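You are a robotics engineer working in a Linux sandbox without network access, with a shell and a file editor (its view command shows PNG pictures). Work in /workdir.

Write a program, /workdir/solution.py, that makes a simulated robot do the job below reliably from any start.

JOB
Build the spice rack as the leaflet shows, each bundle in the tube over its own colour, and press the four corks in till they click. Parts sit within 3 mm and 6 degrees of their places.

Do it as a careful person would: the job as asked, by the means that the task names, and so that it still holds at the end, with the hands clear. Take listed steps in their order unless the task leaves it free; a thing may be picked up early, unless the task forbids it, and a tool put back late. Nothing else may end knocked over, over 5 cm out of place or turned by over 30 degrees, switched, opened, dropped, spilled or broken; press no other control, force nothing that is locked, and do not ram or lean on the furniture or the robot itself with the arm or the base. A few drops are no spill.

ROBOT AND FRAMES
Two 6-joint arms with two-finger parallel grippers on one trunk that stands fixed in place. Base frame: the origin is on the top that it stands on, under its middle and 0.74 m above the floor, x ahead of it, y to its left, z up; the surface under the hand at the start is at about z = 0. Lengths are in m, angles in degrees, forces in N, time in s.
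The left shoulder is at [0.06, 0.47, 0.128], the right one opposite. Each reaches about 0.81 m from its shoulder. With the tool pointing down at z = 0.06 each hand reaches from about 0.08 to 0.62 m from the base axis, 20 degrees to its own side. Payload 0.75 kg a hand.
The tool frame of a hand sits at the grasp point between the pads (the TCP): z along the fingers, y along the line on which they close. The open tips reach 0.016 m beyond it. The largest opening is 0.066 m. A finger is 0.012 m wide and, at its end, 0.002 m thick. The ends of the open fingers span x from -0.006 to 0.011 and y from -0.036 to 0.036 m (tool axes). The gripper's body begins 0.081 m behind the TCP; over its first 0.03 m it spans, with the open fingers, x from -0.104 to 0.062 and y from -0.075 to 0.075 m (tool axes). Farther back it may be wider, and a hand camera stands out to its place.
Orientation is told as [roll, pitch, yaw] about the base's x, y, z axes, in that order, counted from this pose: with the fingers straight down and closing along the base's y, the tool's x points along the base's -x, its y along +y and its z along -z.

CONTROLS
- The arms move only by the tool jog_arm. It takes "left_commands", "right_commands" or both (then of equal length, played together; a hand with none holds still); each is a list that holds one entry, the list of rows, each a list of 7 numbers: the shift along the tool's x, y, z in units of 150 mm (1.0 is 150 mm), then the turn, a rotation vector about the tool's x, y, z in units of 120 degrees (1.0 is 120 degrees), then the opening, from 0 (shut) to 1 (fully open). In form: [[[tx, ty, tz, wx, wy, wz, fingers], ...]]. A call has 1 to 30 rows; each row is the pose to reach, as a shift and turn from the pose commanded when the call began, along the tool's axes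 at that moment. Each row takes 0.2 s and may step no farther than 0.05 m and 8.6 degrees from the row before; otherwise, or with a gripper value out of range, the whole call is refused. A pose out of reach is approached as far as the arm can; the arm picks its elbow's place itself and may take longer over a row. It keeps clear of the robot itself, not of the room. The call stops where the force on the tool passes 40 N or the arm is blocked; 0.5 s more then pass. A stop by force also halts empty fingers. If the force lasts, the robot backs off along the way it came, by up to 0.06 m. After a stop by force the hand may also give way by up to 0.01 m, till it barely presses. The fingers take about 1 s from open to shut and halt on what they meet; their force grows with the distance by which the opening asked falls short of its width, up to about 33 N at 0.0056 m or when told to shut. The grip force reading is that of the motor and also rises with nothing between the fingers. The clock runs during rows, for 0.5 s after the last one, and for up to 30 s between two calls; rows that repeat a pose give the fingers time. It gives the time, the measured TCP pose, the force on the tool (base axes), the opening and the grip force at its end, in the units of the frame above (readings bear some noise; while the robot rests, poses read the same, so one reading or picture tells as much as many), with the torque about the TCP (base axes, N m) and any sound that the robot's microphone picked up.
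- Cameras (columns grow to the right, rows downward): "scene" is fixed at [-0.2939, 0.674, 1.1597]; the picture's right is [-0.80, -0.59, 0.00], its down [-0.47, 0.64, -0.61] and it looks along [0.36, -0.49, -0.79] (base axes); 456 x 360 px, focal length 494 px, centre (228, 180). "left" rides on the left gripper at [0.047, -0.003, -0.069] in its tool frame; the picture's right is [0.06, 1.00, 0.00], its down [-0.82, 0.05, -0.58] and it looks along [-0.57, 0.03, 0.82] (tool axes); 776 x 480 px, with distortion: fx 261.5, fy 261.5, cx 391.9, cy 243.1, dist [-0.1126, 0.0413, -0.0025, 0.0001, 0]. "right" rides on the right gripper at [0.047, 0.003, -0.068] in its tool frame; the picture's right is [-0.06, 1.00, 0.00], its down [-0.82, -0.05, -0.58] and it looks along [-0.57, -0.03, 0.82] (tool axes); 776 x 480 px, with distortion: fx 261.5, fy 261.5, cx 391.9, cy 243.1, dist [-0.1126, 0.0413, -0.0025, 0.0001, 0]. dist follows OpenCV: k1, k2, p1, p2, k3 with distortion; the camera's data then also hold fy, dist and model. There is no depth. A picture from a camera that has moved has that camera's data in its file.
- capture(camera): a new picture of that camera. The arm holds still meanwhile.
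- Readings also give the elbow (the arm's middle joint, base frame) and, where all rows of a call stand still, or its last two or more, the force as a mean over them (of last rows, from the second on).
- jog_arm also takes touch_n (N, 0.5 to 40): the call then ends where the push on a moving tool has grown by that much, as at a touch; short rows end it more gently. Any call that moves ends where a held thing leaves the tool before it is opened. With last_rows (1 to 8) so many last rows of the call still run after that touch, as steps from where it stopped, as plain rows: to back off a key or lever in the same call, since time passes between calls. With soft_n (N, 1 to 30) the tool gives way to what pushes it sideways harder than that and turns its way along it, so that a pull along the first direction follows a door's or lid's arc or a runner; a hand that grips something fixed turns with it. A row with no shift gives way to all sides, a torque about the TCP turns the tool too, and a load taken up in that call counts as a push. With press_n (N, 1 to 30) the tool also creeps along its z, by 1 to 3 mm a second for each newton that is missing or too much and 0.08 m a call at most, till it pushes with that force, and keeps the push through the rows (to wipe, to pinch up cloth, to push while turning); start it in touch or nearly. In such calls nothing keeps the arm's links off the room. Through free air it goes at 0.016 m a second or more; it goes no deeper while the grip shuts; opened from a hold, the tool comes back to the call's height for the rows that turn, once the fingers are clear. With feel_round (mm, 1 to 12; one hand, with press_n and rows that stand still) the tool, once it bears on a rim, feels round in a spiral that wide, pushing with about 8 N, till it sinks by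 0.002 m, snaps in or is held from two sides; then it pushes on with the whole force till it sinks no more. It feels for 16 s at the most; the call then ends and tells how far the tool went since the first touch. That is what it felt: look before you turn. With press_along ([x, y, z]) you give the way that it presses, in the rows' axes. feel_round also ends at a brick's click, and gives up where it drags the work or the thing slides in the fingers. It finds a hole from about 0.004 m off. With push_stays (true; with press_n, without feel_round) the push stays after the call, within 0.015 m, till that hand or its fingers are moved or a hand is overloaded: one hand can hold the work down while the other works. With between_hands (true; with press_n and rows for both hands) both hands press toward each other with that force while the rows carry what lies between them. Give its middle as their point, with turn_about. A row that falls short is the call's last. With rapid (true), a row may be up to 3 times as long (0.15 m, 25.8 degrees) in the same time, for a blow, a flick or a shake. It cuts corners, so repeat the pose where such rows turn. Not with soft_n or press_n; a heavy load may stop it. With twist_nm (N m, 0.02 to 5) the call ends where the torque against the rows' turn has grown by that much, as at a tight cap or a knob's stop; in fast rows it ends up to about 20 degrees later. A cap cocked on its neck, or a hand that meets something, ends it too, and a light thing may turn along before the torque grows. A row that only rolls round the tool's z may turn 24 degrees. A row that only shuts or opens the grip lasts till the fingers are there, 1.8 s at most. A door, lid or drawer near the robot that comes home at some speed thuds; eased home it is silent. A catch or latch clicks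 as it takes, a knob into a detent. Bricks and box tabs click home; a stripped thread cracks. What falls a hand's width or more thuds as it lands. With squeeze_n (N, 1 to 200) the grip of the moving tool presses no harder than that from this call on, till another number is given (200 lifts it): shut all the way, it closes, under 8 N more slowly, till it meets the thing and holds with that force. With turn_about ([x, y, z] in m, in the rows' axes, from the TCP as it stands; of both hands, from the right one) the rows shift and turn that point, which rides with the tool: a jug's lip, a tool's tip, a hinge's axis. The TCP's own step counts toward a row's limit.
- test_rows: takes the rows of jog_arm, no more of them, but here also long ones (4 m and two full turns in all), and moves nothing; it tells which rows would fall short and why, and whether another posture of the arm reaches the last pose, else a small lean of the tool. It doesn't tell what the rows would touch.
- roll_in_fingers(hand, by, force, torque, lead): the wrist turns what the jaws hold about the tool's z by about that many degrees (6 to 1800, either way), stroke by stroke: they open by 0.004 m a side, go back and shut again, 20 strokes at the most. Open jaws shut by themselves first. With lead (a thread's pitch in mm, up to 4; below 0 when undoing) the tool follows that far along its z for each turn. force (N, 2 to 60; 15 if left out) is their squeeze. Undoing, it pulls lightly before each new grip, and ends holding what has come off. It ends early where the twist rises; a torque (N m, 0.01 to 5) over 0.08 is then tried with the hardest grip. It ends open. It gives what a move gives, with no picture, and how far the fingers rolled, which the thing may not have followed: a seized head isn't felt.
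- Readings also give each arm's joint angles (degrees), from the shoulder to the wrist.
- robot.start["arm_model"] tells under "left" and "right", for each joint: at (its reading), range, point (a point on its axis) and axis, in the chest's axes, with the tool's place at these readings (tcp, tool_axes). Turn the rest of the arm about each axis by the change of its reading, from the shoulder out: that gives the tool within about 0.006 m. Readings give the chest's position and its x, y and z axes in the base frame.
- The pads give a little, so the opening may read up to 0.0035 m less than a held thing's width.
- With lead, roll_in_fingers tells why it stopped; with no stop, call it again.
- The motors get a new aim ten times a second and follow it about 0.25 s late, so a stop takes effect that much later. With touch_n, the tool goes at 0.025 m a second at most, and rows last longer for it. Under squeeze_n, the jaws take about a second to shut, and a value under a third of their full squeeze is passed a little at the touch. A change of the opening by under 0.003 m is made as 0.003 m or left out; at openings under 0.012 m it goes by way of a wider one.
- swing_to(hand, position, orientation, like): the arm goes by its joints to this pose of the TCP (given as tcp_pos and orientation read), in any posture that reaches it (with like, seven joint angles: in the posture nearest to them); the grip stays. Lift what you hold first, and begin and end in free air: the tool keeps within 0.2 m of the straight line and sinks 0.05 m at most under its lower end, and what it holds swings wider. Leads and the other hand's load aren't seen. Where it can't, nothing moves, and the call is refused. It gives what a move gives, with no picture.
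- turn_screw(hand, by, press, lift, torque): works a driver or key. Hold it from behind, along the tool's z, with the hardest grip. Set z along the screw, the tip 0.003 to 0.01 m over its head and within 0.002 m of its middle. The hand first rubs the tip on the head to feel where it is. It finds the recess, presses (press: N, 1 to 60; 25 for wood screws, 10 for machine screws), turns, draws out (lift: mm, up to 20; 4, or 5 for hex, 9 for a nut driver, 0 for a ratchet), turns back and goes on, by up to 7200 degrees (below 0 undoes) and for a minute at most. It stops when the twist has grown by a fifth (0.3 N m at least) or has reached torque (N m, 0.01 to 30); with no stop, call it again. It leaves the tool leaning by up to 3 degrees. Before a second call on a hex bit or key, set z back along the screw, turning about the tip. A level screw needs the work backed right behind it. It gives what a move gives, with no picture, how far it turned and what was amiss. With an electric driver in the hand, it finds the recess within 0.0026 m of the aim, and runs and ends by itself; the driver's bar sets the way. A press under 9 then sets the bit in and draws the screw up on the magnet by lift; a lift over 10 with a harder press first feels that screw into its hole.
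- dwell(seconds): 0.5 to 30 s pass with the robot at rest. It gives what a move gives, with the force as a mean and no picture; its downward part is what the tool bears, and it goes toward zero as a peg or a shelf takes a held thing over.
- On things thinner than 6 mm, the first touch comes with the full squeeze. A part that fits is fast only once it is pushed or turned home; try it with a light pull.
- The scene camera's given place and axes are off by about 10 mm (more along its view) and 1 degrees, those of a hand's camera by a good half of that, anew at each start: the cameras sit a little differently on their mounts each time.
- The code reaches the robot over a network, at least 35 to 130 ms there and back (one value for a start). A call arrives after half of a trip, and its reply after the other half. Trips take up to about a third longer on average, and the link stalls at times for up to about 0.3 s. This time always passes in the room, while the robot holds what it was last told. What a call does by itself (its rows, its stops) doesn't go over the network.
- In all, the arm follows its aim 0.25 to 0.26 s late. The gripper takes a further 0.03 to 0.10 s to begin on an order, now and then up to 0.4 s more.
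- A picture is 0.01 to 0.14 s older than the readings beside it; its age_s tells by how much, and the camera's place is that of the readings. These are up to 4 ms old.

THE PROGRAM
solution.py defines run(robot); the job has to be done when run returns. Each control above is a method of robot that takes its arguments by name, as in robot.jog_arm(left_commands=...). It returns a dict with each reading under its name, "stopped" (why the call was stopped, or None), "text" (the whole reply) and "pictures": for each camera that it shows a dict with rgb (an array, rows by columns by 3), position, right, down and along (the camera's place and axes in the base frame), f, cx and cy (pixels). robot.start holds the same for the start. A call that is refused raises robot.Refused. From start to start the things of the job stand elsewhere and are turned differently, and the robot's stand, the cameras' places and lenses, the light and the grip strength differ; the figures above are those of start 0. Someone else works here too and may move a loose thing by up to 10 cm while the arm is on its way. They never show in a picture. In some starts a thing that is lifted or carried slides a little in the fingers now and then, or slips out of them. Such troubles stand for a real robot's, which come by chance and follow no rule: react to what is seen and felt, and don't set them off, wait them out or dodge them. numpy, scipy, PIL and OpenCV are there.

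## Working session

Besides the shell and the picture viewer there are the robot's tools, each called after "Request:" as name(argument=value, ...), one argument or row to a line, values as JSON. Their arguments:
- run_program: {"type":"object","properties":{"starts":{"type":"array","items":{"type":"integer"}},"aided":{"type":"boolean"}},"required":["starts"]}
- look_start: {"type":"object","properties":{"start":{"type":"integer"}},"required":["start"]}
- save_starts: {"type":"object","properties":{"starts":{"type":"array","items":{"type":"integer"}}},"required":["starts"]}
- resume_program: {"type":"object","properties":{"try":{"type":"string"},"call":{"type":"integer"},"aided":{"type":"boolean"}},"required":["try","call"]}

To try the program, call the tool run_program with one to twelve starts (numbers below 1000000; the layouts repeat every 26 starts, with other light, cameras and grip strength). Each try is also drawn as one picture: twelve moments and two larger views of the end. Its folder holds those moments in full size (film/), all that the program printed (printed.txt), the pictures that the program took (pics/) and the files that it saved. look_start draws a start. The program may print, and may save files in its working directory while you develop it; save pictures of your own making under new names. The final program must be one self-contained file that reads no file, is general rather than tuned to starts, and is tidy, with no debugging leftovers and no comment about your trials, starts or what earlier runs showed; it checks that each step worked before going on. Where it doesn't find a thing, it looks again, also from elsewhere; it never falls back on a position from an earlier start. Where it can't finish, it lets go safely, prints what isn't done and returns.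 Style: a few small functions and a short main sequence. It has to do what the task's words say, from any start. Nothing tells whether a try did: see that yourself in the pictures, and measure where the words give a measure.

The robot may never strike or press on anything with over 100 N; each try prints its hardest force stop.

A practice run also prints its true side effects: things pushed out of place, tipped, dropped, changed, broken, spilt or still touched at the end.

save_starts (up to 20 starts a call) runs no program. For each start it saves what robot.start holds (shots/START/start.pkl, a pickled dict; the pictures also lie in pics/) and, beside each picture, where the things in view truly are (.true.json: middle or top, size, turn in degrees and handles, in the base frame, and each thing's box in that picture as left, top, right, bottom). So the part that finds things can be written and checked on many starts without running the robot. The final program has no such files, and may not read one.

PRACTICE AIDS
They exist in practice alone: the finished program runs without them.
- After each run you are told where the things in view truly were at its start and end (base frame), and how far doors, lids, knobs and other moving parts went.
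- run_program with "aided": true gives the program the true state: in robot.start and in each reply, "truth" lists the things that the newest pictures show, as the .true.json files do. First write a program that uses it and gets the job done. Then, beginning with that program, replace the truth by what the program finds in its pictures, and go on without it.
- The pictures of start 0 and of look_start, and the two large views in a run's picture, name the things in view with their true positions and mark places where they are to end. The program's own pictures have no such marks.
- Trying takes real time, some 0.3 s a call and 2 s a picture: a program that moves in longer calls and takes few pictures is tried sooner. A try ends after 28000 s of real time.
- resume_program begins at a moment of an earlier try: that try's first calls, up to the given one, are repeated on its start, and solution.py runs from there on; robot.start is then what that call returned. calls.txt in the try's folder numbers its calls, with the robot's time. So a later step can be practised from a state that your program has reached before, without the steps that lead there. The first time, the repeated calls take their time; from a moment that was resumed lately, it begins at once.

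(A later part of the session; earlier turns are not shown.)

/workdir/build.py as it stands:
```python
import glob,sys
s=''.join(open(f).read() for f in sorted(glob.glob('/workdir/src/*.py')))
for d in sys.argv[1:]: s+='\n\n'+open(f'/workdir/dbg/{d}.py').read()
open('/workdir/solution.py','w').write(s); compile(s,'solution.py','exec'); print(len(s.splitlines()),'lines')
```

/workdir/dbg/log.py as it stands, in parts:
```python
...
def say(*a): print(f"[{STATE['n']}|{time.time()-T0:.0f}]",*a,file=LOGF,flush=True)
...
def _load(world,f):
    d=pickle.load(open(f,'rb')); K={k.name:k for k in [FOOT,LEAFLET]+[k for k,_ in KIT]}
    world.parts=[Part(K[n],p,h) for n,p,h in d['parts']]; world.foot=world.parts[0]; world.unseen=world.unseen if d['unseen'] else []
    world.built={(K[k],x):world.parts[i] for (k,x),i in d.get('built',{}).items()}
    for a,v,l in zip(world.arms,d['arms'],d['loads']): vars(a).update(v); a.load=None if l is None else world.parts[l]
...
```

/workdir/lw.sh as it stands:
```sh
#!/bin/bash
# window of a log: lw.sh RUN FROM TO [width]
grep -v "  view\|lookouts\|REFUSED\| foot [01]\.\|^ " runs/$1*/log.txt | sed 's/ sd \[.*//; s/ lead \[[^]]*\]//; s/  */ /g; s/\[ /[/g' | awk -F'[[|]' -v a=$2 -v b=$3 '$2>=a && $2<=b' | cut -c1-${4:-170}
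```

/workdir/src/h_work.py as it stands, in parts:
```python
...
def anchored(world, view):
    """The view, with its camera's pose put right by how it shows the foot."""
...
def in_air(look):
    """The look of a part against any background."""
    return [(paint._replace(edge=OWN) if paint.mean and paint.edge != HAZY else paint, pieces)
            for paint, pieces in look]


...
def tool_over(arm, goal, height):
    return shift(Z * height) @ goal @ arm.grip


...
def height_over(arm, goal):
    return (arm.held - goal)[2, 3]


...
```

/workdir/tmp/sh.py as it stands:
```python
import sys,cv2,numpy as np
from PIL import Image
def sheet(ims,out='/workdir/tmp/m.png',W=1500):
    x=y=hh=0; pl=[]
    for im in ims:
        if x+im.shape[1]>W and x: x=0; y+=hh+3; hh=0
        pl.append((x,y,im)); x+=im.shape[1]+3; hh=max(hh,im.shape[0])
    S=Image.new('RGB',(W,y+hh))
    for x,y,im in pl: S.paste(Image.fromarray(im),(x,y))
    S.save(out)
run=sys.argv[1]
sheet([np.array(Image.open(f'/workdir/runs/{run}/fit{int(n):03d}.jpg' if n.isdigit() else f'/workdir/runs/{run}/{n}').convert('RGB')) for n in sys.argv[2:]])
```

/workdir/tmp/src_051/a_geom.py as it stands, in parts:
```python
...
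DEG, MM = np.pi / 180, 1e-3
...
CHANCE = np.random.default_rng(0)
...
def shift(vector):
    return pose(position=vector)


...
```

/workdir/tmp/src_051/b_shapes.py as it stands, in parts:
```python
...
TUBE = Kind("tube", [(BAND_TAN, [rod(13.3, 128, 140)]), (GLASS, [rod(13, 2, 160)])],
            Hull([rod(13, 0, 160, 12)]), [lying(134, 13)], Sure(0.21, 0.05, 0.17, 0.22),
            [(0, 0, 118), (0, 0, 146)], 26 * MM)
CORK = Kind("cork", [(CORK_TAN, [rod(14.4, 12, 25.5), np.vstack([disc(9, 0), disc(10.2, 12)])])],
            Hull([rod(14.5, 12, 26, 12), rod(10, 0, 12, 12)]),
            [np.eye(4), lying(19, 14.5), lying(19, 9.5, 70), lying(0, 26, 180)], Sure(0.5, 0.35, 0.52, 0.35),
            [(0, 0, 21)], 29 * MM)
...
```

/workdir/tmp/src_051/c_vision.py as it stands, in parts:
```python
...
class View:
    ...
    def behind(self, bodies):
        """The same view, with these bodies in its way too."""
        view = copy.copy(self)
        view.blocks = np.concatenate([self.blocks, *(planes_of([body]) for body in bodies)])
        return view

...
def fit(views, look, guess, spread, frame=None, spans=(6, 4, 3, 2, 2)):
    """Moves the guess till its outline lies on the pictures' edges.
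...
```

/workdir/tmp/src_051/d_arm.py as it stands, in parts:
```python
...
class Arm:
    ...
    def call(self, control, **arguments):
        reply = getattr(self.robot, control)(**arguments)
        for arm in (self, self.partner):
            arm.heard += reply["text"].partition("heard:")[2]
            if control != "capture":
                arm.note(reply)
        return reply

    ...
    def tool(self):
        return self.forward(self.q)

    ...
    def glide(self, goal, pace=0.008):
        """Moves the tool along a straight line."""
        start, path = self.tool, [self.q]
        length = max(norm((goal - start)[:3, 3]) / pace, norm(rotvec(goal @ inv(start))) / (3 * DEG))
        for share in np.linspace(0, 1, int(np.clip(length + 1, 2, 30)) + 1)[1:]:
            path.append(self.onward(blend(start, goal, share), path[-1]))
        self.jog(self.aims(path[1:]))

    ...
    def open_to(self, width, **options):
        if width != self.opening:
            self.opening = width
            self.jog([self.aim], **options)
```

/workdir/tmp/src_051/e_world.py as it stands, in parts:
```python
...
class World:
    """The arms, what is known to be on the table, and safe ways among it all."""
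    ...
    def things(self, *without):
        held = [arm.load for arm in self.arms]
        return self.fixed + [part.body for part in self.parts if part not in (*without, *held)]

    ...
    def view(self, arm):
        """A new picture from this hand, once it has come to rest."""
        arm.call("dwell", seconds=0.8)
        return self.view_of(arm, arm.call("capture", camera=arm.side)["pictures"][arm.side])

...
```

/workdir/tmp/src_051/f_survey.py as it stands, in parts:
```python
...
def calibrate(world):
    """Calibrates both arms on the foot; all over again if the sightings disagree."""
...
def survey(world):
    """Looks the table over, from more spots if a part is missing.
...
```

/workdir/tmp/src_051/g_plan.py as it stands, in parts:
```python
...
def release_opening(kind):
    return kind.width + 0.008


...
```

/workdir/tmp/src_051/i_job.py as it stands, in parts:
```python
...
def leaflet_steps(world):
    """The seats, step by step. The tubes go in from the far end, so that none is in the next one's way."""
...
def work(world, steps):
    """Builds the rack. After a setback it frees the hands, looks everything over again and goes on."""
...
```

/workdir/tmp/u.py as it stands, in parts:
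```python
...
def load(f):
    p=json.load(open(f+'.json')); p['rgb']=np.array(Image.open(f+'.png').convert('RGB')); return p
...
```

View /workdir/tmp/m.png

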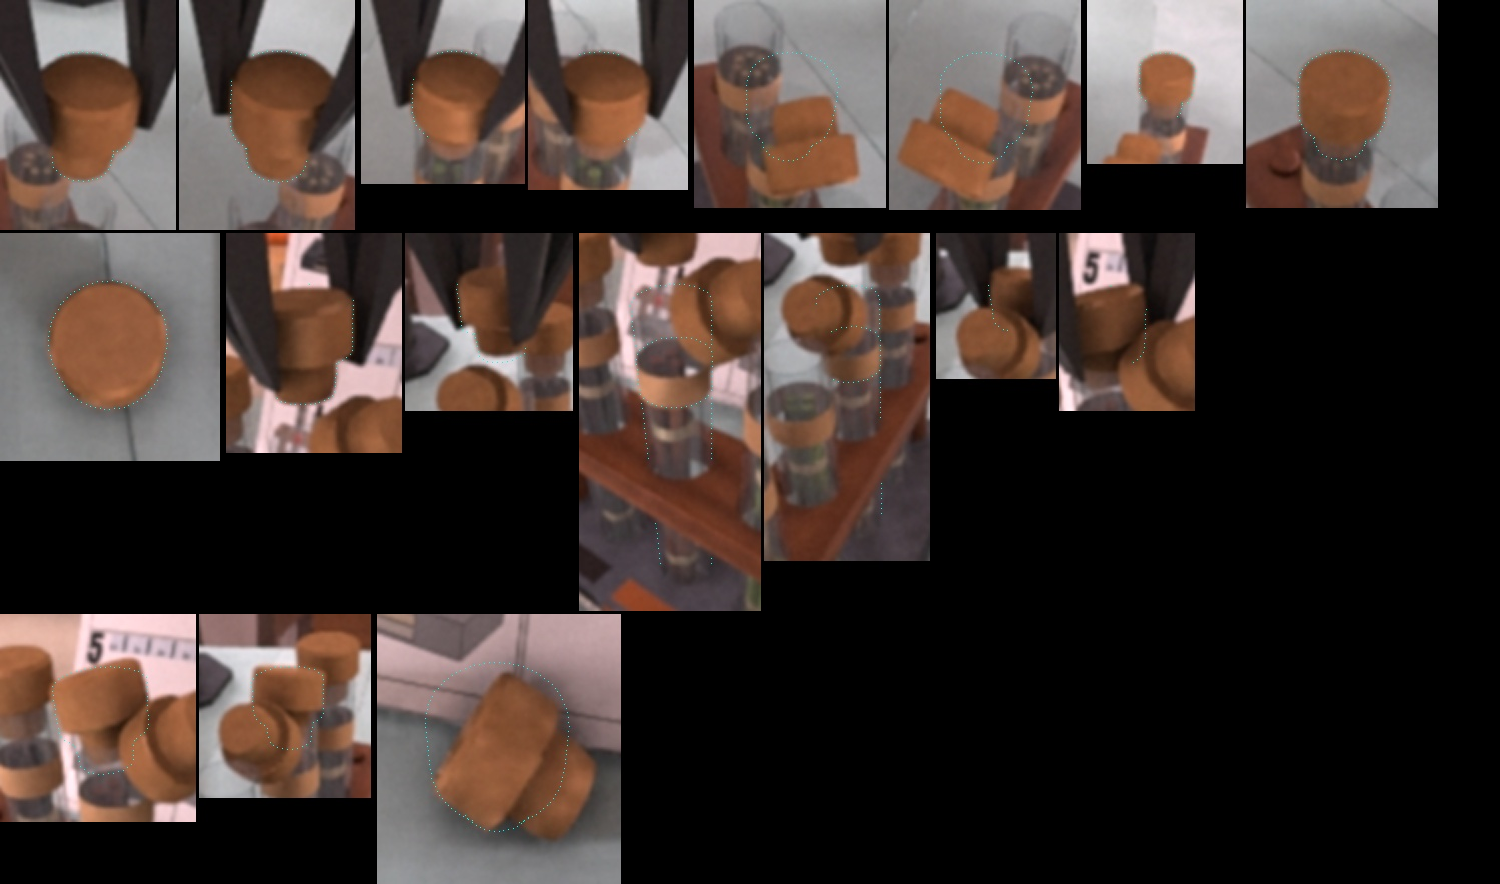

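```bash
cd /workdir && grep -H "\] TROUBLE" runs/04[579]_*/log.txt runs/05[12]_*/log.txt | sed 's/runs.//; s/.log.txt//; s/|[0-9]*\]/]/' | grep -v "start103" | cut -c1-100; grep "^\[78[0-9]\|^\[79[01]" runs/052_start103/log.txt | grep glide | cut -c1-220; grep -n "^CORK" -B1 -A8 src/b_shapes.py;  grep -n "^TUBE" -A6 src/b_shapes.py; grep -n "^FINGER" -A3 src/b_shapes.py
```

```text
045_start14:[406] TROUBLE the tube does not go in
045_start14:[813] TROUBLE the vanilla bundle is no longer where it lay
045_start15:[377] TROUBLE the tube is not in the fingers
045_start16:[456] TROUBLE the vanilla bundle could not be gripped
045_start17:[131] TROUBLE the post is no longer where it lay
045_start19:[177] TROUBLE the post is no longer where it lay
047_start22:[123] TROUBLE the post is no longer where it lay
047_start23:[243] TROUBLE the tube is no longer where it lay
047_start24:[775] TROUBLE the tube is no longer where it stood
047_start24:[875] TROUBLE the tube is no longer where it stood
047_start24:[959] TROUBLE the cork is no longer where it lay
047_start25:[478] TROUBLE the vetiver bundle is not in the fingers
047_start26:[539] TROUBLE the cinnamon bundle could not be gripped
047_start26:[740] TROUBLE the cork cannot be made out in the fingers
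047_start30:[490] TROUBLE the vanilla bundle is not in the fingers
047_start30:[651] TROUBLE the cinnamon bundle could not be gripped
047_start30:[900] TROUBLE the cork is no longer where it lay
047_start32:[551] TROUBLE the vanilla bundle could not be gripped
047_start32:[873] TROUBLE the left arm was stopped on its way
047_start36:[640] TROUBLE the cork cannot be made out in the fingers
047_start38:[376] TROUBLE the tube is not in the fingers
047_start38:[560] TROUBLE the vetiver bundle is not in the fingers
047_start38:[994] TROUBLE the cork is no longer where it lay
049_start53:[288] TROUBLE the tube is not in the fingers
049_start53:[349] TROUBLE the tube is not in the fingers
049_start55:[712] TROUBLE the left arm was stopped on its way
049_start55:[785] TROUBLE the left arm was stopped on its way
049_start60:[126] TROUBLE the post is no longer where it lay
049_start60:[217] TROUBLE the post cannot be made out in the fingers
049_start61:[373] TROUBLE the tube is not in the fingers
049_start61:[464] TROUBLE the tube could not be gripped
049_start61:[887] TROUBLE the tube is no longer where it stood
049_start63:[779] TROUBLE the cork could not be gripped
049_start66:[791] TROUBLE the tube is no longer where it stood
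049_start67:[255] TROUBLE the left arm cannot reach along there
049_start67:[587] TROUBLE the lemongrass bundle could not be gripped
051_start54:[777] TROUBLE the cork is no longer where it lay
051_start58:[352] TROUBLE the post is no longer where it stood
051_start58:[965] TROUBLE the cork is no longer where it lay
051_start74:[178] TROUBLE the post could not be gripped
051_start83:[344] TROUBLE the tube is no longer where it lay
051_start83:[446] TROUBLE the tube is not in the fingers
052_start105:[836] TROUBLE the cork cannot be made out in the fingers
052_start106:[765] TROUBLE the cork may have missed its seat
052_start106:[808] TROUBLE the cork is no longer where it lay
052_start106:[887] TROUBLE the cork is no longer where it lay
052_start107:[523] TROUBLE the vetiver bundle is not in the fingers
052_start109:[792] TROUBLE the cork is no longer where it lay
052_start110:[187] TROUBLE the right arm falls short
052_start110:[315] TROUBLE the rail is no longer where it lay
052_start111:[274] TROUBLE the tube is not in the fingers
[780|2012]   glide r z206.6 err [ 0.6 -0.4 -1.3] [-0.3  0.1 -0.1] tip [ 0.5 -0.5 -1.3] z 177.8 lead [ 0.3 -0.4 -0.8 -0.1  0.1  0.3] w27.2 
[782|2036]   glide r z193.8 err [-0.6  0.9  1. ] [-0.1 -0.1 -0.1] tip [-0.6  0.9  1. ] z 167.1 lead [-0.2 -2.6  0.2  0.5 -0.5 -0.4] w27.3 
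[783|2038]   glide r z188.8 err [-0.6  0.5  3.8] [ 0.1  0.  -0.1] tip [-0.6  0.5  3.8] z 164.9 lead [-0.1 -1.8  0.5  0.3 -0.9 -0.3] w27.3 
[790|2057]   glide r z222.8 err [ 0.9 -0.2  2. ] [0.1 0.1 0.1]  lead [ 0.1 -2.5 -0.5 -0.2 -0.2  0.4] w37.3 
[791|2058]   glide r z254.9 err [ 0.8  0.4 -0.7] [-0.  -0.1 -0.1]  lead [ 0.1 -0.3 -0.9 -0.1  0.3  0.3] w37.3 
13-WOOD = Paint((0.70, -0.45, -1.0, 0), (0.2, 0.35, 0.8, 9), REDDER)
14:CORK_TAN = Paint((0.50, -0.44, -0.5, 0), (0.11, 0.17, 0.6, 9), REDDER)
15-BAND_TAN = Paint((0.39, -0.29, -0.3, 0), (0.12, 0.17, 0.6, 9), REDDER)
16-GLASS = Paint((0.03, 0.0, -0.2, 0.07), (0.08, 0.07, 0.7, 0.055), HAZY)
17-PAPER = Paint((0.15, 0.01, 0.25, 0), (0.08, 0.08, 0.45, 9), None)
18-BARE = Paint((0, 0, -0.1, 0), (0.06, 0.07, 0.7, 9), None)
19-SPICES = {
20-    "vanilla": Paint((0.33, -0.03, -1.7, 0), (0.2, 0.2, 0.8, 9), DARKER),
21-    "cinnamon": Paint((0.73, -0.52, -1.0, 0), (0.25, 0.4, 0.9, 9), REDDER),
22-    "lemongrass": Paint((-0.07, -0.78, -0.7, 0), (0.17, 0.42, 0.9, 9), YELLOWER),
--
73-            [(0, 0, 118), (0, 0, 146)], 26 * MM)
74:CORK = Kind("cork", [(CORK_TAN, [rod(14.4, 12, 25.5), np.vstack([disc(9, 0), disc(10.2, 12)])])],
75-            Hull([rod(14.5, 12, 26, 12), rod(10, 0, 12, 12)]),
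76-            [np.eye(4), lying(19, 14.5), lying(19, 9.5, 70), lying(0, 26, 180)], Sure(0.5, 0.35, 0.52, 0.35),
77-            [(0, 0, 21)], 29 * MM)
78-BUNDLES = {name: Kind(name + " bundle", [(paint, [rod(7, 0, 136)])], Hull([rod(8, 0, 136, 12)]),
79-                      [lying(68, 8)], Sure(0.35, 0.2, 0.2), [(0, 0, 122)], 16 * MM, True)
80-           for name, paint in SPICES.items()}
81-SITE = Kind("rack", [], Hull([box((-130, 130), (-23, 23), (0, 108)), box((-84, 84), (-15, 15), (0, 187))]),
82-            [], None)
71:TUBE = Kind("tube", [(BAND_TAN, [rod(13.3, 128, 140)]), (GLASS, [rod(13, 2, 160)])],
72-            Hull([rod(13, 0, 160, 12)]), [lying(134, 13)], Sure(0.21, 0.05, 0.17, 0.22),
73-            [(0, 0, 118), (0, 0, 146)], 26 * MM)
74-CORK = Kind("cork", [(CORK_TAN, [rod(14.4, 12, 25.5), np.vstack([disc(9, 0), disc(10.2, 12)])])],
75-            Hull([rod(14.5, 12, 26, 12), rod(10, 0, 12, 12)]),
76-            [np.eye(4), lying(19, 14.5), lying(19, 9.5, 70), lying(0, 26, 180)], Sure(0.5, 0.35, 0.52, 0.35),
77-            [(0, 0, 21)], 29 * MM)
85:FINGER = Hull([np.vstack([rect((-6, 6), (0, 2), 16), rect((-38, 38), (0, 26), -50)]),
86-               box((-35, 35), (0, 26), (-76, -50))], 7)
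87-HAND = Hull([box((-38, 32), (-77, 77), (-103, -73)), box((30, 64), (-18, 18), (-120, -62)),
88-             box((-110, -30), (-27, 27), (-135, -86)), rod(38, -235, -100, 8)], 18)
```

```bash
cd /workdir && ./lw.sh 052_start106 725 766 170;  ./lw.sh 052_start105 795 840 170; ./lw.sh 052_start110 122 190 200; python tmp/sh.py 052_start106 $(grep "fit#" runs/052_start106/log.txt | awk -F'[[|]' '$2>=735 && $2<=766' | grep -v " foot " | sed 's/.*fit#\([0-9]*\).*/\1/')
```

```text
[726|1893] fit#193 cork 0.98 d [0.5 -0.6 -0.1] [-0. 0. 0.1] 
[728|1895] glide r z58.6 err [0.1 -0.2 0.2] [0.1 0.1 0. ] w44.9 
[729|1896] glide r z28.6 err [-0.2 0.5 -0.4] [0.1 0.1 -0.1] w44.9 
[731|1899] glide r z88.6 err [-0.2 0. -0.2] [-0.1 0.1 0. ] tip [-0.2 -0. -0.2] z 61.7 w27.3 
[738|1912] glide r z213.8 err [0.4 0.2 -0.4] [-0. 0.1 0.1] tip [0.4 0.2 -0.4] z 186.6 w27.3 
[742|1928] eyes [array([100.1, 100.5, 167.5]), array([-192.6, 116.1, 119.8])]
[750|1944] fit#198 cork 0.81 d [-1.3 0.9 -1.6] [0.1 0.4 0. ] 81
[750|1944] fit#199 tube 0.49 d [-0.3 0.1 0.7] [-0.5 0.5 -0. ] 
[751|1946] glide r z207.1 err [-0.2 -0.9 0.5] [0.2 -0.4 -0.2] tip [0. -0.8 0.5] z 179.6 w27.3 
[752|1962] stir [-1.1 0.3 -0.3] z 165.8
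[753|1969] glide r z194.5 err [0.1 0.5 0.1] [-0.1 0.3 0.2] tip [-0.1 0.4 0.1] z 166.2 w27.3 
[753|1969] PECK dip 10 True [-0.1 0.4 -6.9]
[754|1972] glide r z189.5 err [-0.7 0.7 2.5] [0.2 0.2 0.2] tip [-0.8 0.8 2.5] z 163.5 w27.3 
[754|1972] LOWER True [-0.8 0.8 0.5]
[762|2006] fit#204 cork 0.77 d [0.2 0.6 -1.3] [0.7 -1.6 0.1] 77
[763|2010] jog_arm {} ['heard: thud']
[764|2012] glide r z227.0 err [0.4 0. -0.1] [0. -0.1 -0. ] w37.2 
[765|2012] glide r z256.8 err [0. -0. -0.5] [-0. 0.1 -0.1] w37.2 
[765|2012] TROUBLE the cork may have missed its seat
[765|2012] free_hands
[796|2015] fit#200 cork 0.66 d [0.5 -1.3 0.6] [0.1 0.6 0. ] 
[796|2017] plan cork -23 right cost 2.6 open 45 from [170.3 -129.1 13.9] above [76. -2. 122. -9. 47. -147.] toolz [-0.6 2.5 -9.7] toolx [-2.2 9.4 2.6] grip [-2.1 -0. 28.7
[803|2027] fit#201 cork 0.85 d [0.1 -0.3 -0.1] [-0. 0. -0.] 
[805|2028] glide r z58.5 err [0.2 1.2 1.2] [0. 0.2 -0. ] w45.0 
[806|2029] glide r z58.5 err [0.4 0.8 0.2] [0.1 -0.1 -0. ] w45.0 
[807|2031] glide r z28.5 err [0.4 -0.1 -0.5] [0.2 0.1 0.1] w45.0 
[809|2034] glide r z88.5 err [-1.3 -1.7 -1. ] [-0.3 -0.2 0.1] tip [-1.2 -1.8 -1. ] z 59.5 w27.6 
[814|2046] glide r z215.0 err [-0.3 1.1 -0.1] [0.2 -0.3 0.3] tip [-0.1 1.1 -0.1] z 186.9 w27.3 
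[816|2056] eyes [array([41.7, 122.7, 161. ]), array([-94. , 63.6, 109.1])]
[824|2070] fit#206 cork 0.68 d [-0.1 -2.9 -6.6] [-4.7 -0.1 -0.2] 66 56 68 55 63 54 67 37 66 49 65
[824|2070] fit#207 tube 0.42 d [-4.9 0.3 -1.3] [-0.1 0.5 0. ] 
[825|2072] glide r z210.1 err [0.6 -0.5 -0.4] [-0. 0.3 -0.1] tip [0.4 -0.5 -0.4] z 175.6 w27.3 
[826|2083] stir [-0.5 3.6 3.7] z 166.7
[826|2083] PECK dip 10 False [-1. 5.5 -3.3]
[827|2086] glide r z212.2 err [-0.3 -0.8 0.2] [-0.1 -0. 0. ] tip [-0.3 -0.8 0.2] z 178.2 w27.3 
[828|2089] glide r z218.5 err [-0.3 0.7 -0. ] [-0. -0. -0.3] tip [-0.2 0.7 -0. ] z 183.9 w27.3 
[836|2106] fit#212 cork 0.54 d [-2.8 3.4 1.9] [4.7 1.2 0.3] 45 52 43 54 37 48 35 51 39 49 37
[836|2106] TROUBLE the cork cannot be made out in the fingers
[836|2106] free_hands
[838|2111] glide r z249.9 err [-0.9 -1.1 -2.1] [-0.3 0.2 0. ] tip [-1. -1.3 -2.1] z 213.4 w27.3 
[127|342] foot339,-41 leaf662,-75 rail206,219 post387,283 post225,-442 cork355,89/1.0 cork573,-417/1.0 cork285,271/1.0 cork402,-450/1.0 vani271,-372 cinn440,-244 lemo442,-282 veti459,-375 tube235,-278
[127|342] bundle_order
[127|342] ['vanilla bundle', 'cinnamon bundle', 'lemongrass bundle', 'vetiver bundle']
[127|343] plan post 110 right cost 1.5 open 37 from [224.8 -442.3 10.1] above [5. -15. 138. 3. 72. 11.] toolz [4.2 8.7 -2.6] toolx [-1.1 -2.3 -9.7] grip [-8. -0. 64.2]
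[130|365] fit#1 post 0.97 d [1.2 0.8 0.1] [0. 0. -0.6] 
[132|370] glide r z48.6 err [-0.1 -0. -0.4] [-0. -0.3 -0.1] w37.0 
[133|374] glide r z18.6 err [-0.1 -0.8 0.2] [-0.1 0.3 -0.1] w37.0 
[135|380] glide r z78.6 err [-0.5 0.3 -0.6] [-0.1 -0. 0.1] tip [-0.5 0.2 -0.6] z 70.1 w19.3 
[140|396] glide r z111.2 err [1.2 -1.2 -0.9] [0.1 0.1 -0.1] tip [1.1 -1.1 -0.9] z 46.1 w19.3 
[141|406] eyes [array([78.3, 74.9, 147.7]), array([-41.7, 144.9, 153.9])]
[146|422] fit#6 post 0.93 d [10.6 20.9 6.2] [21.5 -10.4 -0.3] 93
[147|426] glide r z103.6 err [-2.1 3.7 3.1] [1.8 -0.1 1. ] tip [-2.1 5.7 3.3] z 41.3 w19.3 
[148|429] glide r z103.6 err [-3.5 3.7 3. ] [1.8 0.4 0.9] tip [-4. 5.8 3.2] z 41.2 w19.3 
[149|435] jog_arm {} ["right hand out of reach, approached as far as the arm can: row 9 (row 9: the arm can't take that pose from this posture; short by 0.005 m and 0.0 degrees)"]
[149|435] stir [-5.5 5.5 8.4] z 37.5
[150|444] jog_arm {} ["right hand out of reach, approached as far as the arm can: row 7 (row 7: the arm can't take that pose from this posture; short by 0.006 m and 1.0 degrees)"]
[150|444] stir [-0.6 5.8 4.8] z 28.8
[151|450] jog_arm {} ["right hand out of reach, approached as far as the arm can: row 4 (row 4: the arm can't take that pose from this posture; short by 0.01 m and 1.0 degrees)"]
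[151|450] stir [-2.2 1.3 5.7] z 24.7
[151|450] PECK post 20 True [-2.2 1.3 -8.3]
[152|454] glide r z78.3 err [-0.3 0.4 11. ] [0.7 -0.7 -0.6] tip [0.6 1.1 11.1] z 23.9 w19.9 
[153|460] jog_arm {} ["right hand out of reach, approached as far as the arm can: row 7 (row 7: the arm can't take that pose from this posture; short by 0.005 m and 1.0 degrees)"]
[153|460] stir [-0.2 -0. 6. ] z 22.7
[153|460] LOWER False [-0.2 -0. 9.7]
[158|472] fit#12 post 0.98 d [-0.6 0.7 -1. ] [3.3 1.2 -0.2] 98
[159|477] glide r z107.5 err [5.6 -9. -11.3] [-1.5 -0. -0.9] tip [5.7 -10.8 -11.5] z 29.6 w19.6 
[160|481] glide r z113.8 err [11.5 -10.3 -6.5] [-1. -1.2 -0.6] tip [13. -11.5 -6.4] z 40.6 w19.6 
[161|485] glide r z113.8 err [7.8 -7.5 -4.7] [-1.2 0. -0.4] tip [7.8 -8.9 -4.7] z 42.3 w19.6 
[162|488] glide r z113.8 err [4.8 -4.9 -3.1] [-0.8 0.3 -0.5] tip [4.4 -5.8 -3.1] z 43.9 w19.6 
[169|501] fit#17 post 0.69 d [0.5 0.4 3.2] [-2.6 -0.7 -0.1] 62 63 69 68 62 66 62 63 63 67 57
[170|504] glide r z100.3 err [9. -7.8 -4.3] [-2.3 0.4 -1.5] tip [8.7 -10.3 -4.4] z 32.4 w19.6 
[171|506] glide r z100.3 err [4.9 -2.8 1. ] [-0. -0.5 -0.7] tip [5.4 -2.9 1. ] z 37.9 w19.6 
[172|509] jog_arm {} ["right hand out of reach, approached as far as the arm can: row 10 (row 10: the arm can't take that pose from this posture; short by 0.01 m and 1.0 degrees)"]
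[172|509] stir [1.2 5.3 8.5] z 36.4
[173|510] jog_arm {} ["right hand out of reach, approached as far as the arm can: row 1 (row 1: the arm can't take that pose from this posture; short by 0.006 m and 2.0 degrees)"]
[173|510] stir [0.5 6.5 14.9] z 37.7
[174|513] jog_arm {} ["right hand out of reach, approached as far as the arm can: row 7 (row 7: the arm can't take that pose from this posture; short by 0.007 m and 1.0 degrees)"]
[174|513] stir [-10.1 14.5 18.9] z 36.7
[174|513] PECK post 20 False [-10.1 14.5 4.9]
[175|514] glide r z103.0 err [-3. 0.6 -2.5] [-0.2 0. 0.9] tip [-3.2 0.4 -2.5] z 37.3 w19.3 
[176|516] glide r z109.3 err [-11.1 8.9 -2.4] [2.3 0.8 2.7] tip [-12.2 11.5 -2.2] z 43.6 w19.3 
[177|518] glide r z109.3 err [-8.9 7.4 -1.8] [2. 0.6 2.4] tip [-9.8 9.7 -1.6] z 44.2 w19.3 
[178|519] glide r z109.3 err [-7.5 5.8 -2.2] [1.7 0.8 1.8] tip [-8.5 7.8 -2.1] z 43.7 w19.3 
[184|527] fit#23 post 0.75 d [-0.9 -6.6 -5.7] [-4. 0.8 -0. ] 75 75 75 75 75 75 75 75 75 48 75
[185|530] glide r z105.9 err [1.8 -11. -7.8] [-4.9 -0.1 -2.7] tip [1.8 -17. -7.8] z 29.1 w19.6 
[186|531] glide r z105.9 err [5.4 -10.8 -9.6] [-3.7 -0.5 -2.5] tip [6. -15.4 -9.6] z 27.3 w19.3 
[187|543] jog_arm {} ["right hand out of reach, approached as far as the arm can: row 28 (row 28: the arm can't take that pose from this posture; short by 0.008 m and 3.0 degrees)"]
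[187|543] TROUBLE the right arm falls short
[187|543] free_hands
[189|550] glide r z118.5 err [0.8 2.2 7.7] [-0.3 -0.5 -0.5] tip [1.4 1.8 7.8] z 57.3 w19.6 
```

View /workdir/tmp/m.png

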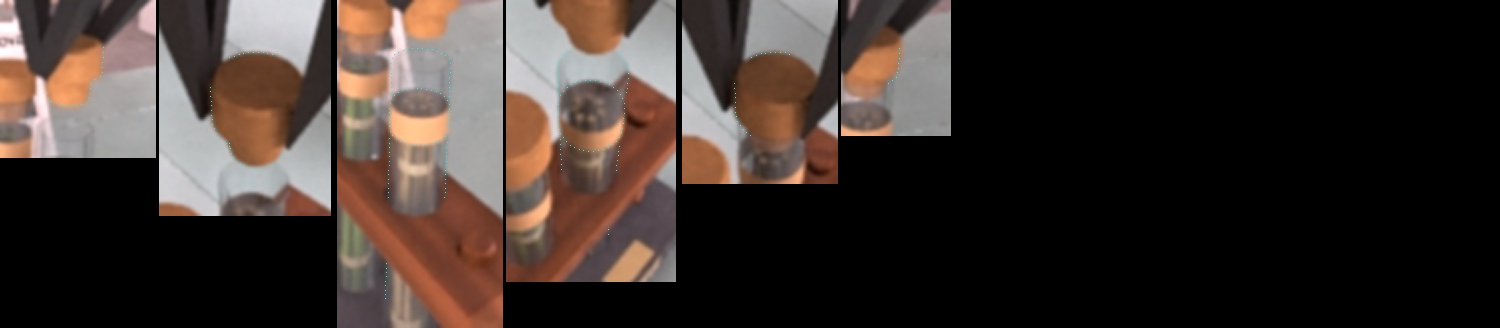

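```bash
cd /workdir && cat res.py; ls dbg; sed -n '750,768p' runs/052_start106/calls.txt | cut -c1-150; sed -n '780,794p' runs/052_start103/calls.txt | cut -c1-150; ls runs/052_start106/state* runs/052_start103/state* | tr '\n' ' '; cat dbg/res*.py | head -30
```

```text
"""res.py RUN CALL [dbg...]: builds a solution that resumes from the state saved at that call"""
import glob,sys,subprocess
f=glob.glob(f'/workdir/runs/{sys.argv[1]}*/state_{sys.argv[2]}_*.pkl')[0]; n=int(f.split('/')[3].split('start')[1].split('_')[0])
open('/workdir/dbg/resume.py','w').write(f'''
def _run(robot):
    robot.start=pickle.load(open('/workdir/shots/{n%26}/start.pkl','rb')); world=World(robot); _load(world,'{f}'); STATE['n']={sys.argv[2]}; STATE['world']=world
    globals()['bundle_order']=lambda w:list(BUNDLES.values())
    across=skin_of([p.body for p in world.parts])[:,1]; world.strip=across.min()-.04,across.max()+.04
    work(world,leaflet_steps(world))
    free_hands(world)
''')
subprocess.run(['python','build.py','log','resume']+sys.argv[3:]); print(f)
bands.py
cal.py
cal2.py
calonly.py
cork.py
feel.py
log.py
n1.py
n10.py
n2.py
n4.py
peck.py
probe.py
resume.py
selfc.py
stiff.py
wander.py
750 1343.3 s capture
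751 1345.1 s jog_arm
752 1351.8 s jog_arm
753 1354.0 s jog_arm
754 1355.0 s jog_arm
755 1356.4 s dwell
756 1356.5 s capture
757 1359.1 s swing_to
758 1361.3 s swing_to
759 1364.7 s swing_to
760 1366.3 s swing_to
761 1367.8 s dwell
762 1367.8 s capture
763 1369.7 s jog_arm
764 1371.3 s jog_arm
765 1372.7 s jog_arm
766 1374.1 s swing_to
767 1376.5 s swing_to
768 1377.4 s swing_to
780 1369.3 s jog_arm
781 1376.0 s jog_arm
782 1378.8 s jog_arm
783 1380.0 s jog_arm
784 1381.3 s dwell
785 1381.3 s capture
786 1383.3 s swing_to
787 1384.6 s dwell
788 1384.7 s capture
789 1386.8 s jog_arm
790 1388.4 s jog_arm
791 1389.8 s jog_arm
792 1391.1 s dwell
793 1391.1 s capture
794 1393.1 s swing_to
runs/052_start103/state_1076_survey.pkl runs/052_start103/state_1189_survey.pkl runs/052_start103/state_1304_survey.pkl runs/052_start103/state_130_survey.pkl runs/052_start103/state_1420_survey.pkl runs/052_start103/state_1534_survey.pkl runs/052_start103/state_1612_survey.pkl runs/052_start103/state_1649_survey.pkl runs/052_start103/state_168_placed.pkl runs/052_start103/state_1717_survey.pkl runs/052_start103/state_1751_survey.pkl runs/052_start103/state_1823_survey.pkl runs/052_start103/state_1891_survey.pkl runs/052_start103/state_209_placed.pkl runs/052_start103/state_226_placed.pkl runs/052_start103/state_273_placed.pkl runs/052_start103/state_325_placed.pkl runs/052_start103/state_344_placed.pkl runs/052_start103/state_386_placed.pkl runs/052_start103/state_427_placed.pkl runs/052_start103/state_446_placed.pkl runs/052_start103/state_488_placed.pkl runs/052_start103/state_529_placed.pkl runs/052_start103/state_591_placed.pkl runs/052_start103/state_609_placed.pkl runs/052_start103/state_648_placed.pkl runs/052_start103/state_665_placed.pkl runs/052_start103/state_707_placed.pkl runs/052_start103/state_753_placed.pkl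 runs/052_start103/state_866_survey.pkl runs/052_start103/state_901_placed.pkl runs/052_start103/state_952_placed.pkl runs/052_start106/state_129_survey.pkl runs/052_start106/state_165_placed.pkl runs/052_start106/state_205_placed.pkl runs/052_start106/state_222_placed.pkl runs/052_start106/state_274_placed.pkl runs/052_start106/state_316_placed.pkl runs/052_start106/state_361_placed.pkl runs/052_start106/state_407_placed.pkl runs/052_start106/state_427_placed.pkl runs/052_start106/state_469_placed.pkl runs/052_start106/state_510_placed.pkl runs/052_start106/state_551_placed.pkl runs/052_start106/state_594_placed.pkl runs/052_start106/state_637_placed.pkl runs/052_start106/state_680_placed.pkl runs/052_start106/state_720_placed.pkl runs/052_start106/state_804_survey.pkl runs/052_start106/state_845_survey.pkl runs/052_start106/state_881_placed.pkl runs/052_start106/state_922_survey.pkl runs/052_start106/state_959_placed.pkl 
def _run(robot):
    robot.start=pickle.load(open('/workdir/shots/5/start.pkl','rb')); world=World(robot); _load(world,'/workdir/runs/029_start5/state_222_placed.pkl'); STATE['n']=222; STATE['world']=world
    globals()['bundle_order']=lambda w:list(BUNDLES.values())
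    across=skin_of([p.body for p in world.parts])[:,1]; world.strip=across.min()-.04,across.max()+.04
    work(world,leaflet_steps(world))
    free_hands(world)
```

```bash
cd /workdir && grep "^\[754" runs/052_start106/log.txt | grep glide | cut -c1-200; cat > dbg/rel.py <<'E'
MODE='plain'
def _run(robot):
    robot.start=pickle.load(open('/workdir/shots/2/start.pkl','rb')); world=World(robot); _load(world,'/workdir/runs/052_start106/state_720_placed.pkl')
    arm=world.arms[1]; arm.call('dwell',seconds=0.5); arm.trim=0
    arm.aim=arm.read+np.array(LEAD)*DEG; arm.opening=0
    r=arm.reply; print(r['right_tcp_pos'],r.get('right_mean force'),r['right_width'],r['right_grasp_force'])
    z0=arm.tool
    if MODE=='lift':
        arm.glide(shift(Z*0.002)@arm.tool,0.001); print('moved',(arm.tool-z0)[:3,3]*1000,arm.reply['right_force'])
    z0=arm.tool; arm.open_to(0.037); print('opened; moved',(arm.tool-z0)[:3,3]*1000,repr(arm.heard))
    arm.partner.call('capture',camera='left')
    arm.glide(arm.tool@shift(-Z*0.035)); print(repr(arm.heard))
    arm.partner.call('capture',camera='left')
E
L=$(grep "^\[754" runs/052_start106/log.txt | grep glide | sed 's/.*lead \[\([^]]*\)\].*/\1/' | xargs | tr ' ' ','); echo "LEAD=[$L]" >> dbg/rel.py; tail -1 dbg/rel.py; python build.py log rel
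```

```text
[754|1972]   glide r z189.5 err [-0.7  0.7  2.5] [0.2 0.2 0.2] tip [-0.8  0.8  2.5] z 163.5 lead [ 0.1 -2.4  0.2 -0.4 -0.4  0.5] w27.3 
LEAD=[0.1,-2.4,0.2,-0.4,-0.4,0.5]
1794 lines
```

Request:
resume_program(
  try="052_start106",
  call=762,
)

```text
start 106: the program ran to its end; ended at 1369 s after 5 calls; force stops 2, the hardest at 40 N; side effects: none; picture: runs/053_start106/film.png
truly, at the start (base frame, m): basalt foot middle [0.346, 0.011, 0.017], turned -171.0 degrees; rack post middle [0.291, 0.361, 0.011], turned -1.0 degrees; rack post middle [0.22, -0.279, 0.011], turned 88.0 degrees; rack rail middle [0.196, 0.401, 0.008], turned -89.0 degrees; spice tube middle [0.241, -0.186, 0.013], turned 93.0 degrees; spice tube middle [0.265, -0.14, 0.013], turned 90.0 degrees; spice tube middle [0.253, -0.093, 0.013], turned 89.0 degrees; spice tube middle [0.441, -0.171, 0.013], turned 89.0 degrees; vanilla bundle middle [0.256, -0.234, 0.008], turned 88.0 degrees; cinnamon bundle middle [0.426, -0.089, 0.008], turned 89.0 degrees; lemongrass bundle middle [0.435, -0.13, 0.008], turned 90.0 degrees; vetiver bundle middle [0.421, -0.219, 0.008], turned 89.0 degrees; tube cork middle [0.301, -0.429, 0.013], turned -52.0 degrees; tube cork middle [0.556, -0.215, 0.013], turned -65.0 degrees; tube cork middle [0.214, 0.185, 0.013], turned -19.0 degrees; tube cork middle [0.402, 0.422, 0.013], turned 101.0 degrees
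truly, at the end (base frame, m): basalt foot middle [0.346, 0.011, 0.017], turned -171.0 degrees; rack post middle [0.238, -0.006, 0.063], turned 20.0 degrees; rack post middle [0.455, 0.028, 0.063], turned 65.0 degrees; rack rail middle [0.347, 0.011, 0.101], turned -171.0 degrees; spice tube middle [0.415, 0.022, 0.093], turned 168.0 degrees; spice tube middle [0.369, 0.015, 0.112], turned 155.0 degrees; spice tube middle [0.254, -0.159, 0.013], turned 92.0 degrees; spice tube middle [0.29, -0.056, 0.013], turned 97.0 degrees; vanilla bundle middle [0.415, 0.023, 0.085], turned -16.0 degrees; cinnamon bundle middle [0.369, 0.016, 0.104], turned 120.0 degrees; lemongrass bundle middle [0.324, 0.008, 0.081], turned 25.0 degrees; vetiver bundle middle [0.276, -0.003, 0.081], turned -152.0 degrees; tube cork middle [0.306, 0.522, 0.015], turned 122.0 degrees; tube cork middle [0.297, -0.005, 0.121], turned -123.0 degrees; tube cork middle [0.214, 0.185, 0.013], turned -19.0 degrees; tube cork middle [0.414, 0.021, 0.175], turned -116.0 degrees
[0.2773, -0.0034, 0.192] [4.87, 13.08, 2.31] 0.0273 33.6
opened; moved [-0.5 -0.6  1.2] ''
''
```

```bash
cd /workdir && cat > dbg/rel.py <<'E'
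_let_go=let_go
def let_go(arm, where):
    if arm.load.kind is CORK and where[2,3]>0.1:
        world=STATE['world']; part=arm.load; grip=arm.grip; part.pose=where
        for i in range(16):
            if arm.clicked: break
            depth=CHANCE.uniform(0,3)*MM+i*.15*MM; side=CHANCE.normal(0,1.2*MM,3)*(1,1,0); relief=i%2
            arm.glide(tool_over(arm,shift(side)@where,0.003),.003)
            arm.glide(tool_over(arm,shift(side)@where,-depth),.003)
            if arm.clicked: say('TRIAL clicked'); break
            z0=height_over(arm,where)
            if relief: arm.glide(shift(Z*.002)@arm.tool,.001)
            z1=height_over(arm,where); t0=arm.tool
            arm.load=None; arm.open_to(release_opening(CORK)); spring=(arm.tool-t0)[:3,3]*1000
            v=anchored(world,world.view(arm.partner)).behind(world.things(part,*[p for p in world.parts if p.kind is TUBE]))
            found=fit([v],in_air(CORK.look),where,(2,2,2,2,2,1),shift(part.middle))
            say('TRIAL',relief,'depth %.1f'%(depth*1000),side[:2]*1000,'z %.1f %.1f'%(z0*1000,z1*1000),'spring',spring,'score %.2f'%found.score,repr(arm.heard))
            if found.score<0.2 or 'thud' in arm.heard: arm.load=part; break
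            arm.glide(where@grip); arm.open_to(0,squeeze_n=200); arm.load=part
            if not arm.holding: break
    _let_go(arm,where)
def _run(robot):
    world=World(robot); STATE['world']=world; calibrate(world); survey(world)
    steps=leaflet_steps(world); del steps[-2]
    globals()['press']=lambda *a:None; globals()['MOST_SETBACKS']=4
    try: work(world,steps)
    except Trouble as e: print(e)
E
python build.py log rel
```

```text
1807 lines
```

Request:
run_program(
  starts=[103,106,101,104],
)

```text
start 103: the program ran to its end; ended at 1585 s after 1125 calls; force stops 0; side effects: none; picture: runs/054_start103/film.png
truly, at the start (base frame, m): basalt foot middle [0.346, 0.041, 0.017], turned -102.0 degrees; rack post middle [0.401, 0.248, 0.011], turned 11.0 degrees; rack post middle [0.251, -0.352, 0.011], turned -109.0 degrees; rack rail middle [0.196, 0.395, 0.008], turned -92.0 degrees; spice tube middle [0.269, -0.237, 0.013], turned 91.0 degrees; spice tube middle [0.265, -0.19, 0.013], turned 90.0 degrees; spice tube middle [0.265, -0.15, 0.013], turned 90.0 degrees; spice tube middle [0.466, -0.231, 0.013], turned 87.0 degrees; vanilla bundle middle [0.234, -0.298, 0.008], turned 89.0 degrees; cinnamon bundle middle [0.431, -0.13, 0.008], turned 85.0 degrees; lemongrass bundle middle [0.434, -0.174, 0.008], turned 88.0 degrees; vetiver bundle middle [0.443, -0.309, 0.008], turned 108.0 degrees; tube cork middle [0.351, -0.405, 0.013], turned 55.0 degrees; tube cork middle [0.574, -0.314, 0.013], turned 136.0 degrees; tube cork middle [0.472, 0.088, 0.013], turned 152.0 degrees; tube cork middle [0.29, 0.322, 0.013], turned 148.0 degrees
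truly, at the end (base frame, m): basalt foot middle [0.346, 0.041, 0.017], turned -102.0 degrees; rack post middle [0.368, 0.149, 0.063], turned 41.0 degrees; rack post middle [0.324, -0.067, 0.063], turned 137.0 degrees; rack rail middle [0.346, 0.041, 0.101], turned -102.0 degrees; spice tube middle [0.36, 0.109, 0.093], turned 123.0 degrees; spice tube middle [0.351, 0.064, 0.093], turned 119.0 degrees; spice tube middle [0.332, -0.026, 0.093], turned -127.0 degrees; spice tube middle [0.342, 0.018, 0.093], turned 94.0 degrees; vanilla bundle middle [0.234, -0.298, 0.008], turned 89.0 degrees; cinnamon bundle middle [0.431, -0.13, 0.008], turned 85.0 degrees; lemongrass bundle middle [0.434, -0.174, 0.008], turned 88.0 degrees; vetiver bundle middle [0.443, -0.309, 0.008], turned 108.0 degrees; tube cork middle [0.351, 0.064, 0.175], turned -69.0 degrees; tube cork middle [0.332, -0.026, 0.175], turned 153.0 degrees; tube cork middle [0.341, 0.018, 0.175], turned 104.0 degrees; tube cork middle [0.36, 0.109, 0.175], turned -158.0 degrees

start 106: the program ran to its end; ended at 1573 s after 1095 calls; force stops 0; side effects: none; picture: runs/054_start106/film.png
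truly, at the start (base frame, m): basalt foot middle [0.346, 0.011, 0.017], turned -171.0 degrees; rack post middle [0.291, 0.361, 0.011], turned -1.0 degrees; rack post middle [0.22, -0.279, 0.011], turned 88.0 degrees; rack rail middle [0.196, 0.401, 0.008], turned -89.0 degrees; spice tube middle [0.241, -0.186, 0.013], turned 93.0 degrees; spice tube middle [0.265, -0.14, 0.013], turned 90.0 degrees; spice tube middle [0.253, -0.093, 0.013], turned 89.0 degrees; spice tube middle [0.441, -0.171, 0.013], turned 89.0 degrees; vanilla bundle middle [0.256, -0.234, 0.008], turned 88.0 degrees; cinnamon bundle middle [0.426, -0.089, 0.008], turned 89.0 degrees; lemongrass bundle middle [0.435, -0.13, 0.008], turned 90.0 degrees; vetiver bundle middle [0.421, -0.219, 0.008], turned 89.0 degrees; tube cork middle [0.301, -0.429, 0.013], turned -52.0 degrees; tube cork middle [0.556, -0.215, 0.013], turned -65.0 degrees; tube cork middle [0.214, 0.185, 0.013], turned -19.0 degrees; tube cork middle [0.402, 0.422, 0.013], turned 101.0 degrees
truly, at the end (base frame, m): basalt foot middle [0.346, 0.011, 0.017], turned -171.0 degrees; rack post middle [0.238, -0.006, 0.063], turned 20.0 degrees; rack post middle [0.455, 0.028, 0.063], turned 69.0 degrees; rack rail middle [0.346, 0.011, 0.101], turned 9.0 degrees; spice tube middle [0.415, 0.021, 0.093], turned 174.0 degrees; spice tube middle [0.369, 0.014, 0.093], turned 173.0 degrees; spice tube middle [0.278, 0.0, 0.093], turned 25.0 degrees; spice tube middle [0.324, 0.007, 0.093], turned 171.0 degrees; vanilla bundle middle [0.256, -0.234, 0.008], turned 88.0 degrees; cinnamon bundle middle [0.426, -0.089, 0.008], turned 89.0 degrees; lemongrass bundle middle [0.435, -0.13, 0.008], turned 90.0 degrees; vetiver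 bundle middle [0.421, -0.219, 0.008], turned 89.0 degrees; tube cork middle [0.324, 0.007, 0.175], turned -170.0 degrees; tube cork middle [0.369, 0.014, 0.175], turned 44.0 degrees; tube cork middle [0.415, 0.022, 0.175], turned 145.0 degrees; tube cork middle [0.278, 0.0, 0.175], turned -92.0 degrees

start 101: the program ran to its end; ended at 1656 s after 1126 calls; force stops 0; side effects: none; picture: runs/054_start101/film.png
truly, at the start (base frame, m): basalt foot middle [0.249, 0.109, 0.017], turned 7.0 degrees; rack post middle [0.179, 0.362, 0.011], turned 6.0 degrees; rack post middle [0.25, -0.285, 0.011], turned 71.0 degrees; rack rail middle [0.188, 0.245, 0.008], turned 2.0 degrees; spice tube middle [0.219, -0.184, 0.013], turned 89.0 degrees; spice tube middle [0.215, -0.14, 0.013], turned 90.0 degrees; spice tube middle [0.185, -0.051, 0.013], turned 95.0 degrees; spice tube middle [0.408, -0.176, 0.013], turned 92.0 degrees; vanilla bundle middle [0.205, -0.23, 0.008], turned 90.0 degrees; cinnamon bundle middle [0.38, -0.054, 0.008], turned 105.0 degrees; lemongrass bundle middle [0.385, -0.13, 0.008], turned 90.0 degrees; vetiver bundle middle [0.387, -0.252, 0.008], turned 95.0 degrees; tube cork middle [0.369, -0.352, 0.013], turned -29.0 degrees; tube cork middle [0.23, 0.001, 0.013], turned 9.0 degrees; tube cork middle [0.264, 0.38, 0.013], turned -169.0 degrees; spice rack leaflet middle [0.566, 0.085, 0.133], turned -90.0 degrees
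truly, at the end (base frame, m): basalt foot middle [0.249, 0.109, 0.017], turned 7.0 degrees; rack post middle [0.358, 0.124, 0.063], turned 23.0 degrees; rack post middle [0.14, 0.095, 0.063], turned 100.0 degrees; rack rail middle [0.249, 0.11, 0.101], turned 8.0 degrees; spice tube middle [0.226, 0.106, 0.093], turned -169.0 degrees; spice tube middle [0.271, 0.113, 0.093], turned -165.0 degrees; spice tube middle [0.317, 0.119, 0.093], turned -169.0 degrees; spice tube middle [0.18, 0.1, 0.093], turned -176.0 degrees; vanilla bundle middle [0.205, -0.23, 0.008], turned 90.0 degrees; cinnamon bundle middle [0.38, -0.054, 0.008], turned 105.0 degrees; lemongrass bundle middle [0.385, -0.13, 0.008], turned 90.0 degrees; vetiver bundle middle [0.387, -0.252, 0.008], turned 95.0 degrees; tube cork middle [0.317, 0.119, 0.175], turned -94.0 degrees; tube cork middle [0.226, 0.106, 0.175], turned 54.0 degrees; tube cork middle [0.18, 0.1, 0.175], turned 162.0 degrees; tube cork middle [0.271, 0.113, 0.175], turned -16.0 degrees

start 104: the program ran to its end; ended at 1593 s after 1078 calls; force stops 0; side effects: none; picture: runs/054_start104/film.png
truly, at the start (base frame, m): basalt foot middle [0.407, 0.076, 0.017], turned 79.0 degrees; rack post middle [0.327, 0.371, 0.011], turned -18.0 degrees; rack post middle [0.325, -0.321, 0.011], turned -96.0 degrees; rack rail middle [0.2, 0.365, 0.008], turned -92.0 degrees; spice tube middle [0.266, -0.236, 0.013], turned 94.0 degrees; spice tube middle [0.265, -0.19, 0.013], turned 90.0 degrees; spice tube middle [0.261, -0.14, 0.013], turned 91.0 degrees; spice tube middle [0.447, -0.226, 0.013], turned 91.0 degrees; vanilla bundle middle [0.255, -0.28, 0.008], turned 90.0 degrees; cinnamon bundle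 middle [0.432, -0.095, 0.008], turned 100.0 degrees; lemongrass bundle middle [0.431, -0.179, 0.008], turned 95.0 degrees; vetiver bundle middle [0.415, -0.28, 0.008], turned 90.0 degrees; tube cork middle [0.288, -0.423, 0.013], turned 30.0 degrees; tube cork middle [0.573, -0.315, 0.013], turned 51.0 degrees; tube cork middle [0.299, 0.254, 0.013], turned -159.0 degrees; tube cork middle [0.281, -0.047, 0.013], turned -81.0 degrees
truly, at the end (base frame, m): basalt foot middle [0.407, 0.076, 0.017], turned 79.0 degrees; rack post middle [0.427, 0.184, 0.063], turned 38.0 degrees; rack post middle [0.387, -0.033, 0.063], turned 136.0 degrees; rack rail middle [0.407, 0.076, 0.101], turned 80.0 degrees; spice tube middle [0.395, 0.008, 0.093], turned 179.0 degrees; spice tube middle [0.403, 0.053, 0.093], turned 135.0 degrees; spice tube middle [0.411, 0.099, 0.093], turned 113.0 degrees; spice tube middle [0.42, 0.144, 0.093], turned 118.0 degrees; vanilla bundle middle [0.255, -0.28, 0.008], turned 90.0 degrees; cinnamon bundle middle [0.432, -0.095, 0.008], turned 100.0 degrees; lemongrass bundle middle [0.431, -0.179, 0.008], turned 95.0 degrees; vetiver bundle middle [0.415, -0.28, 0.008], turned 90.0 degrees; tube cork middle [0.395, 0.008, 0.175], turned -144.0 degrees; tube cork middle [0.403, 0.053, 0.175], turned 119.0 degrees; tube cork middle [0.42, 0.143, 0.175], turned 11.0 degrees; tube cork middle [0.411, 0.099, 0.175], turned -150.0 degrees
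```

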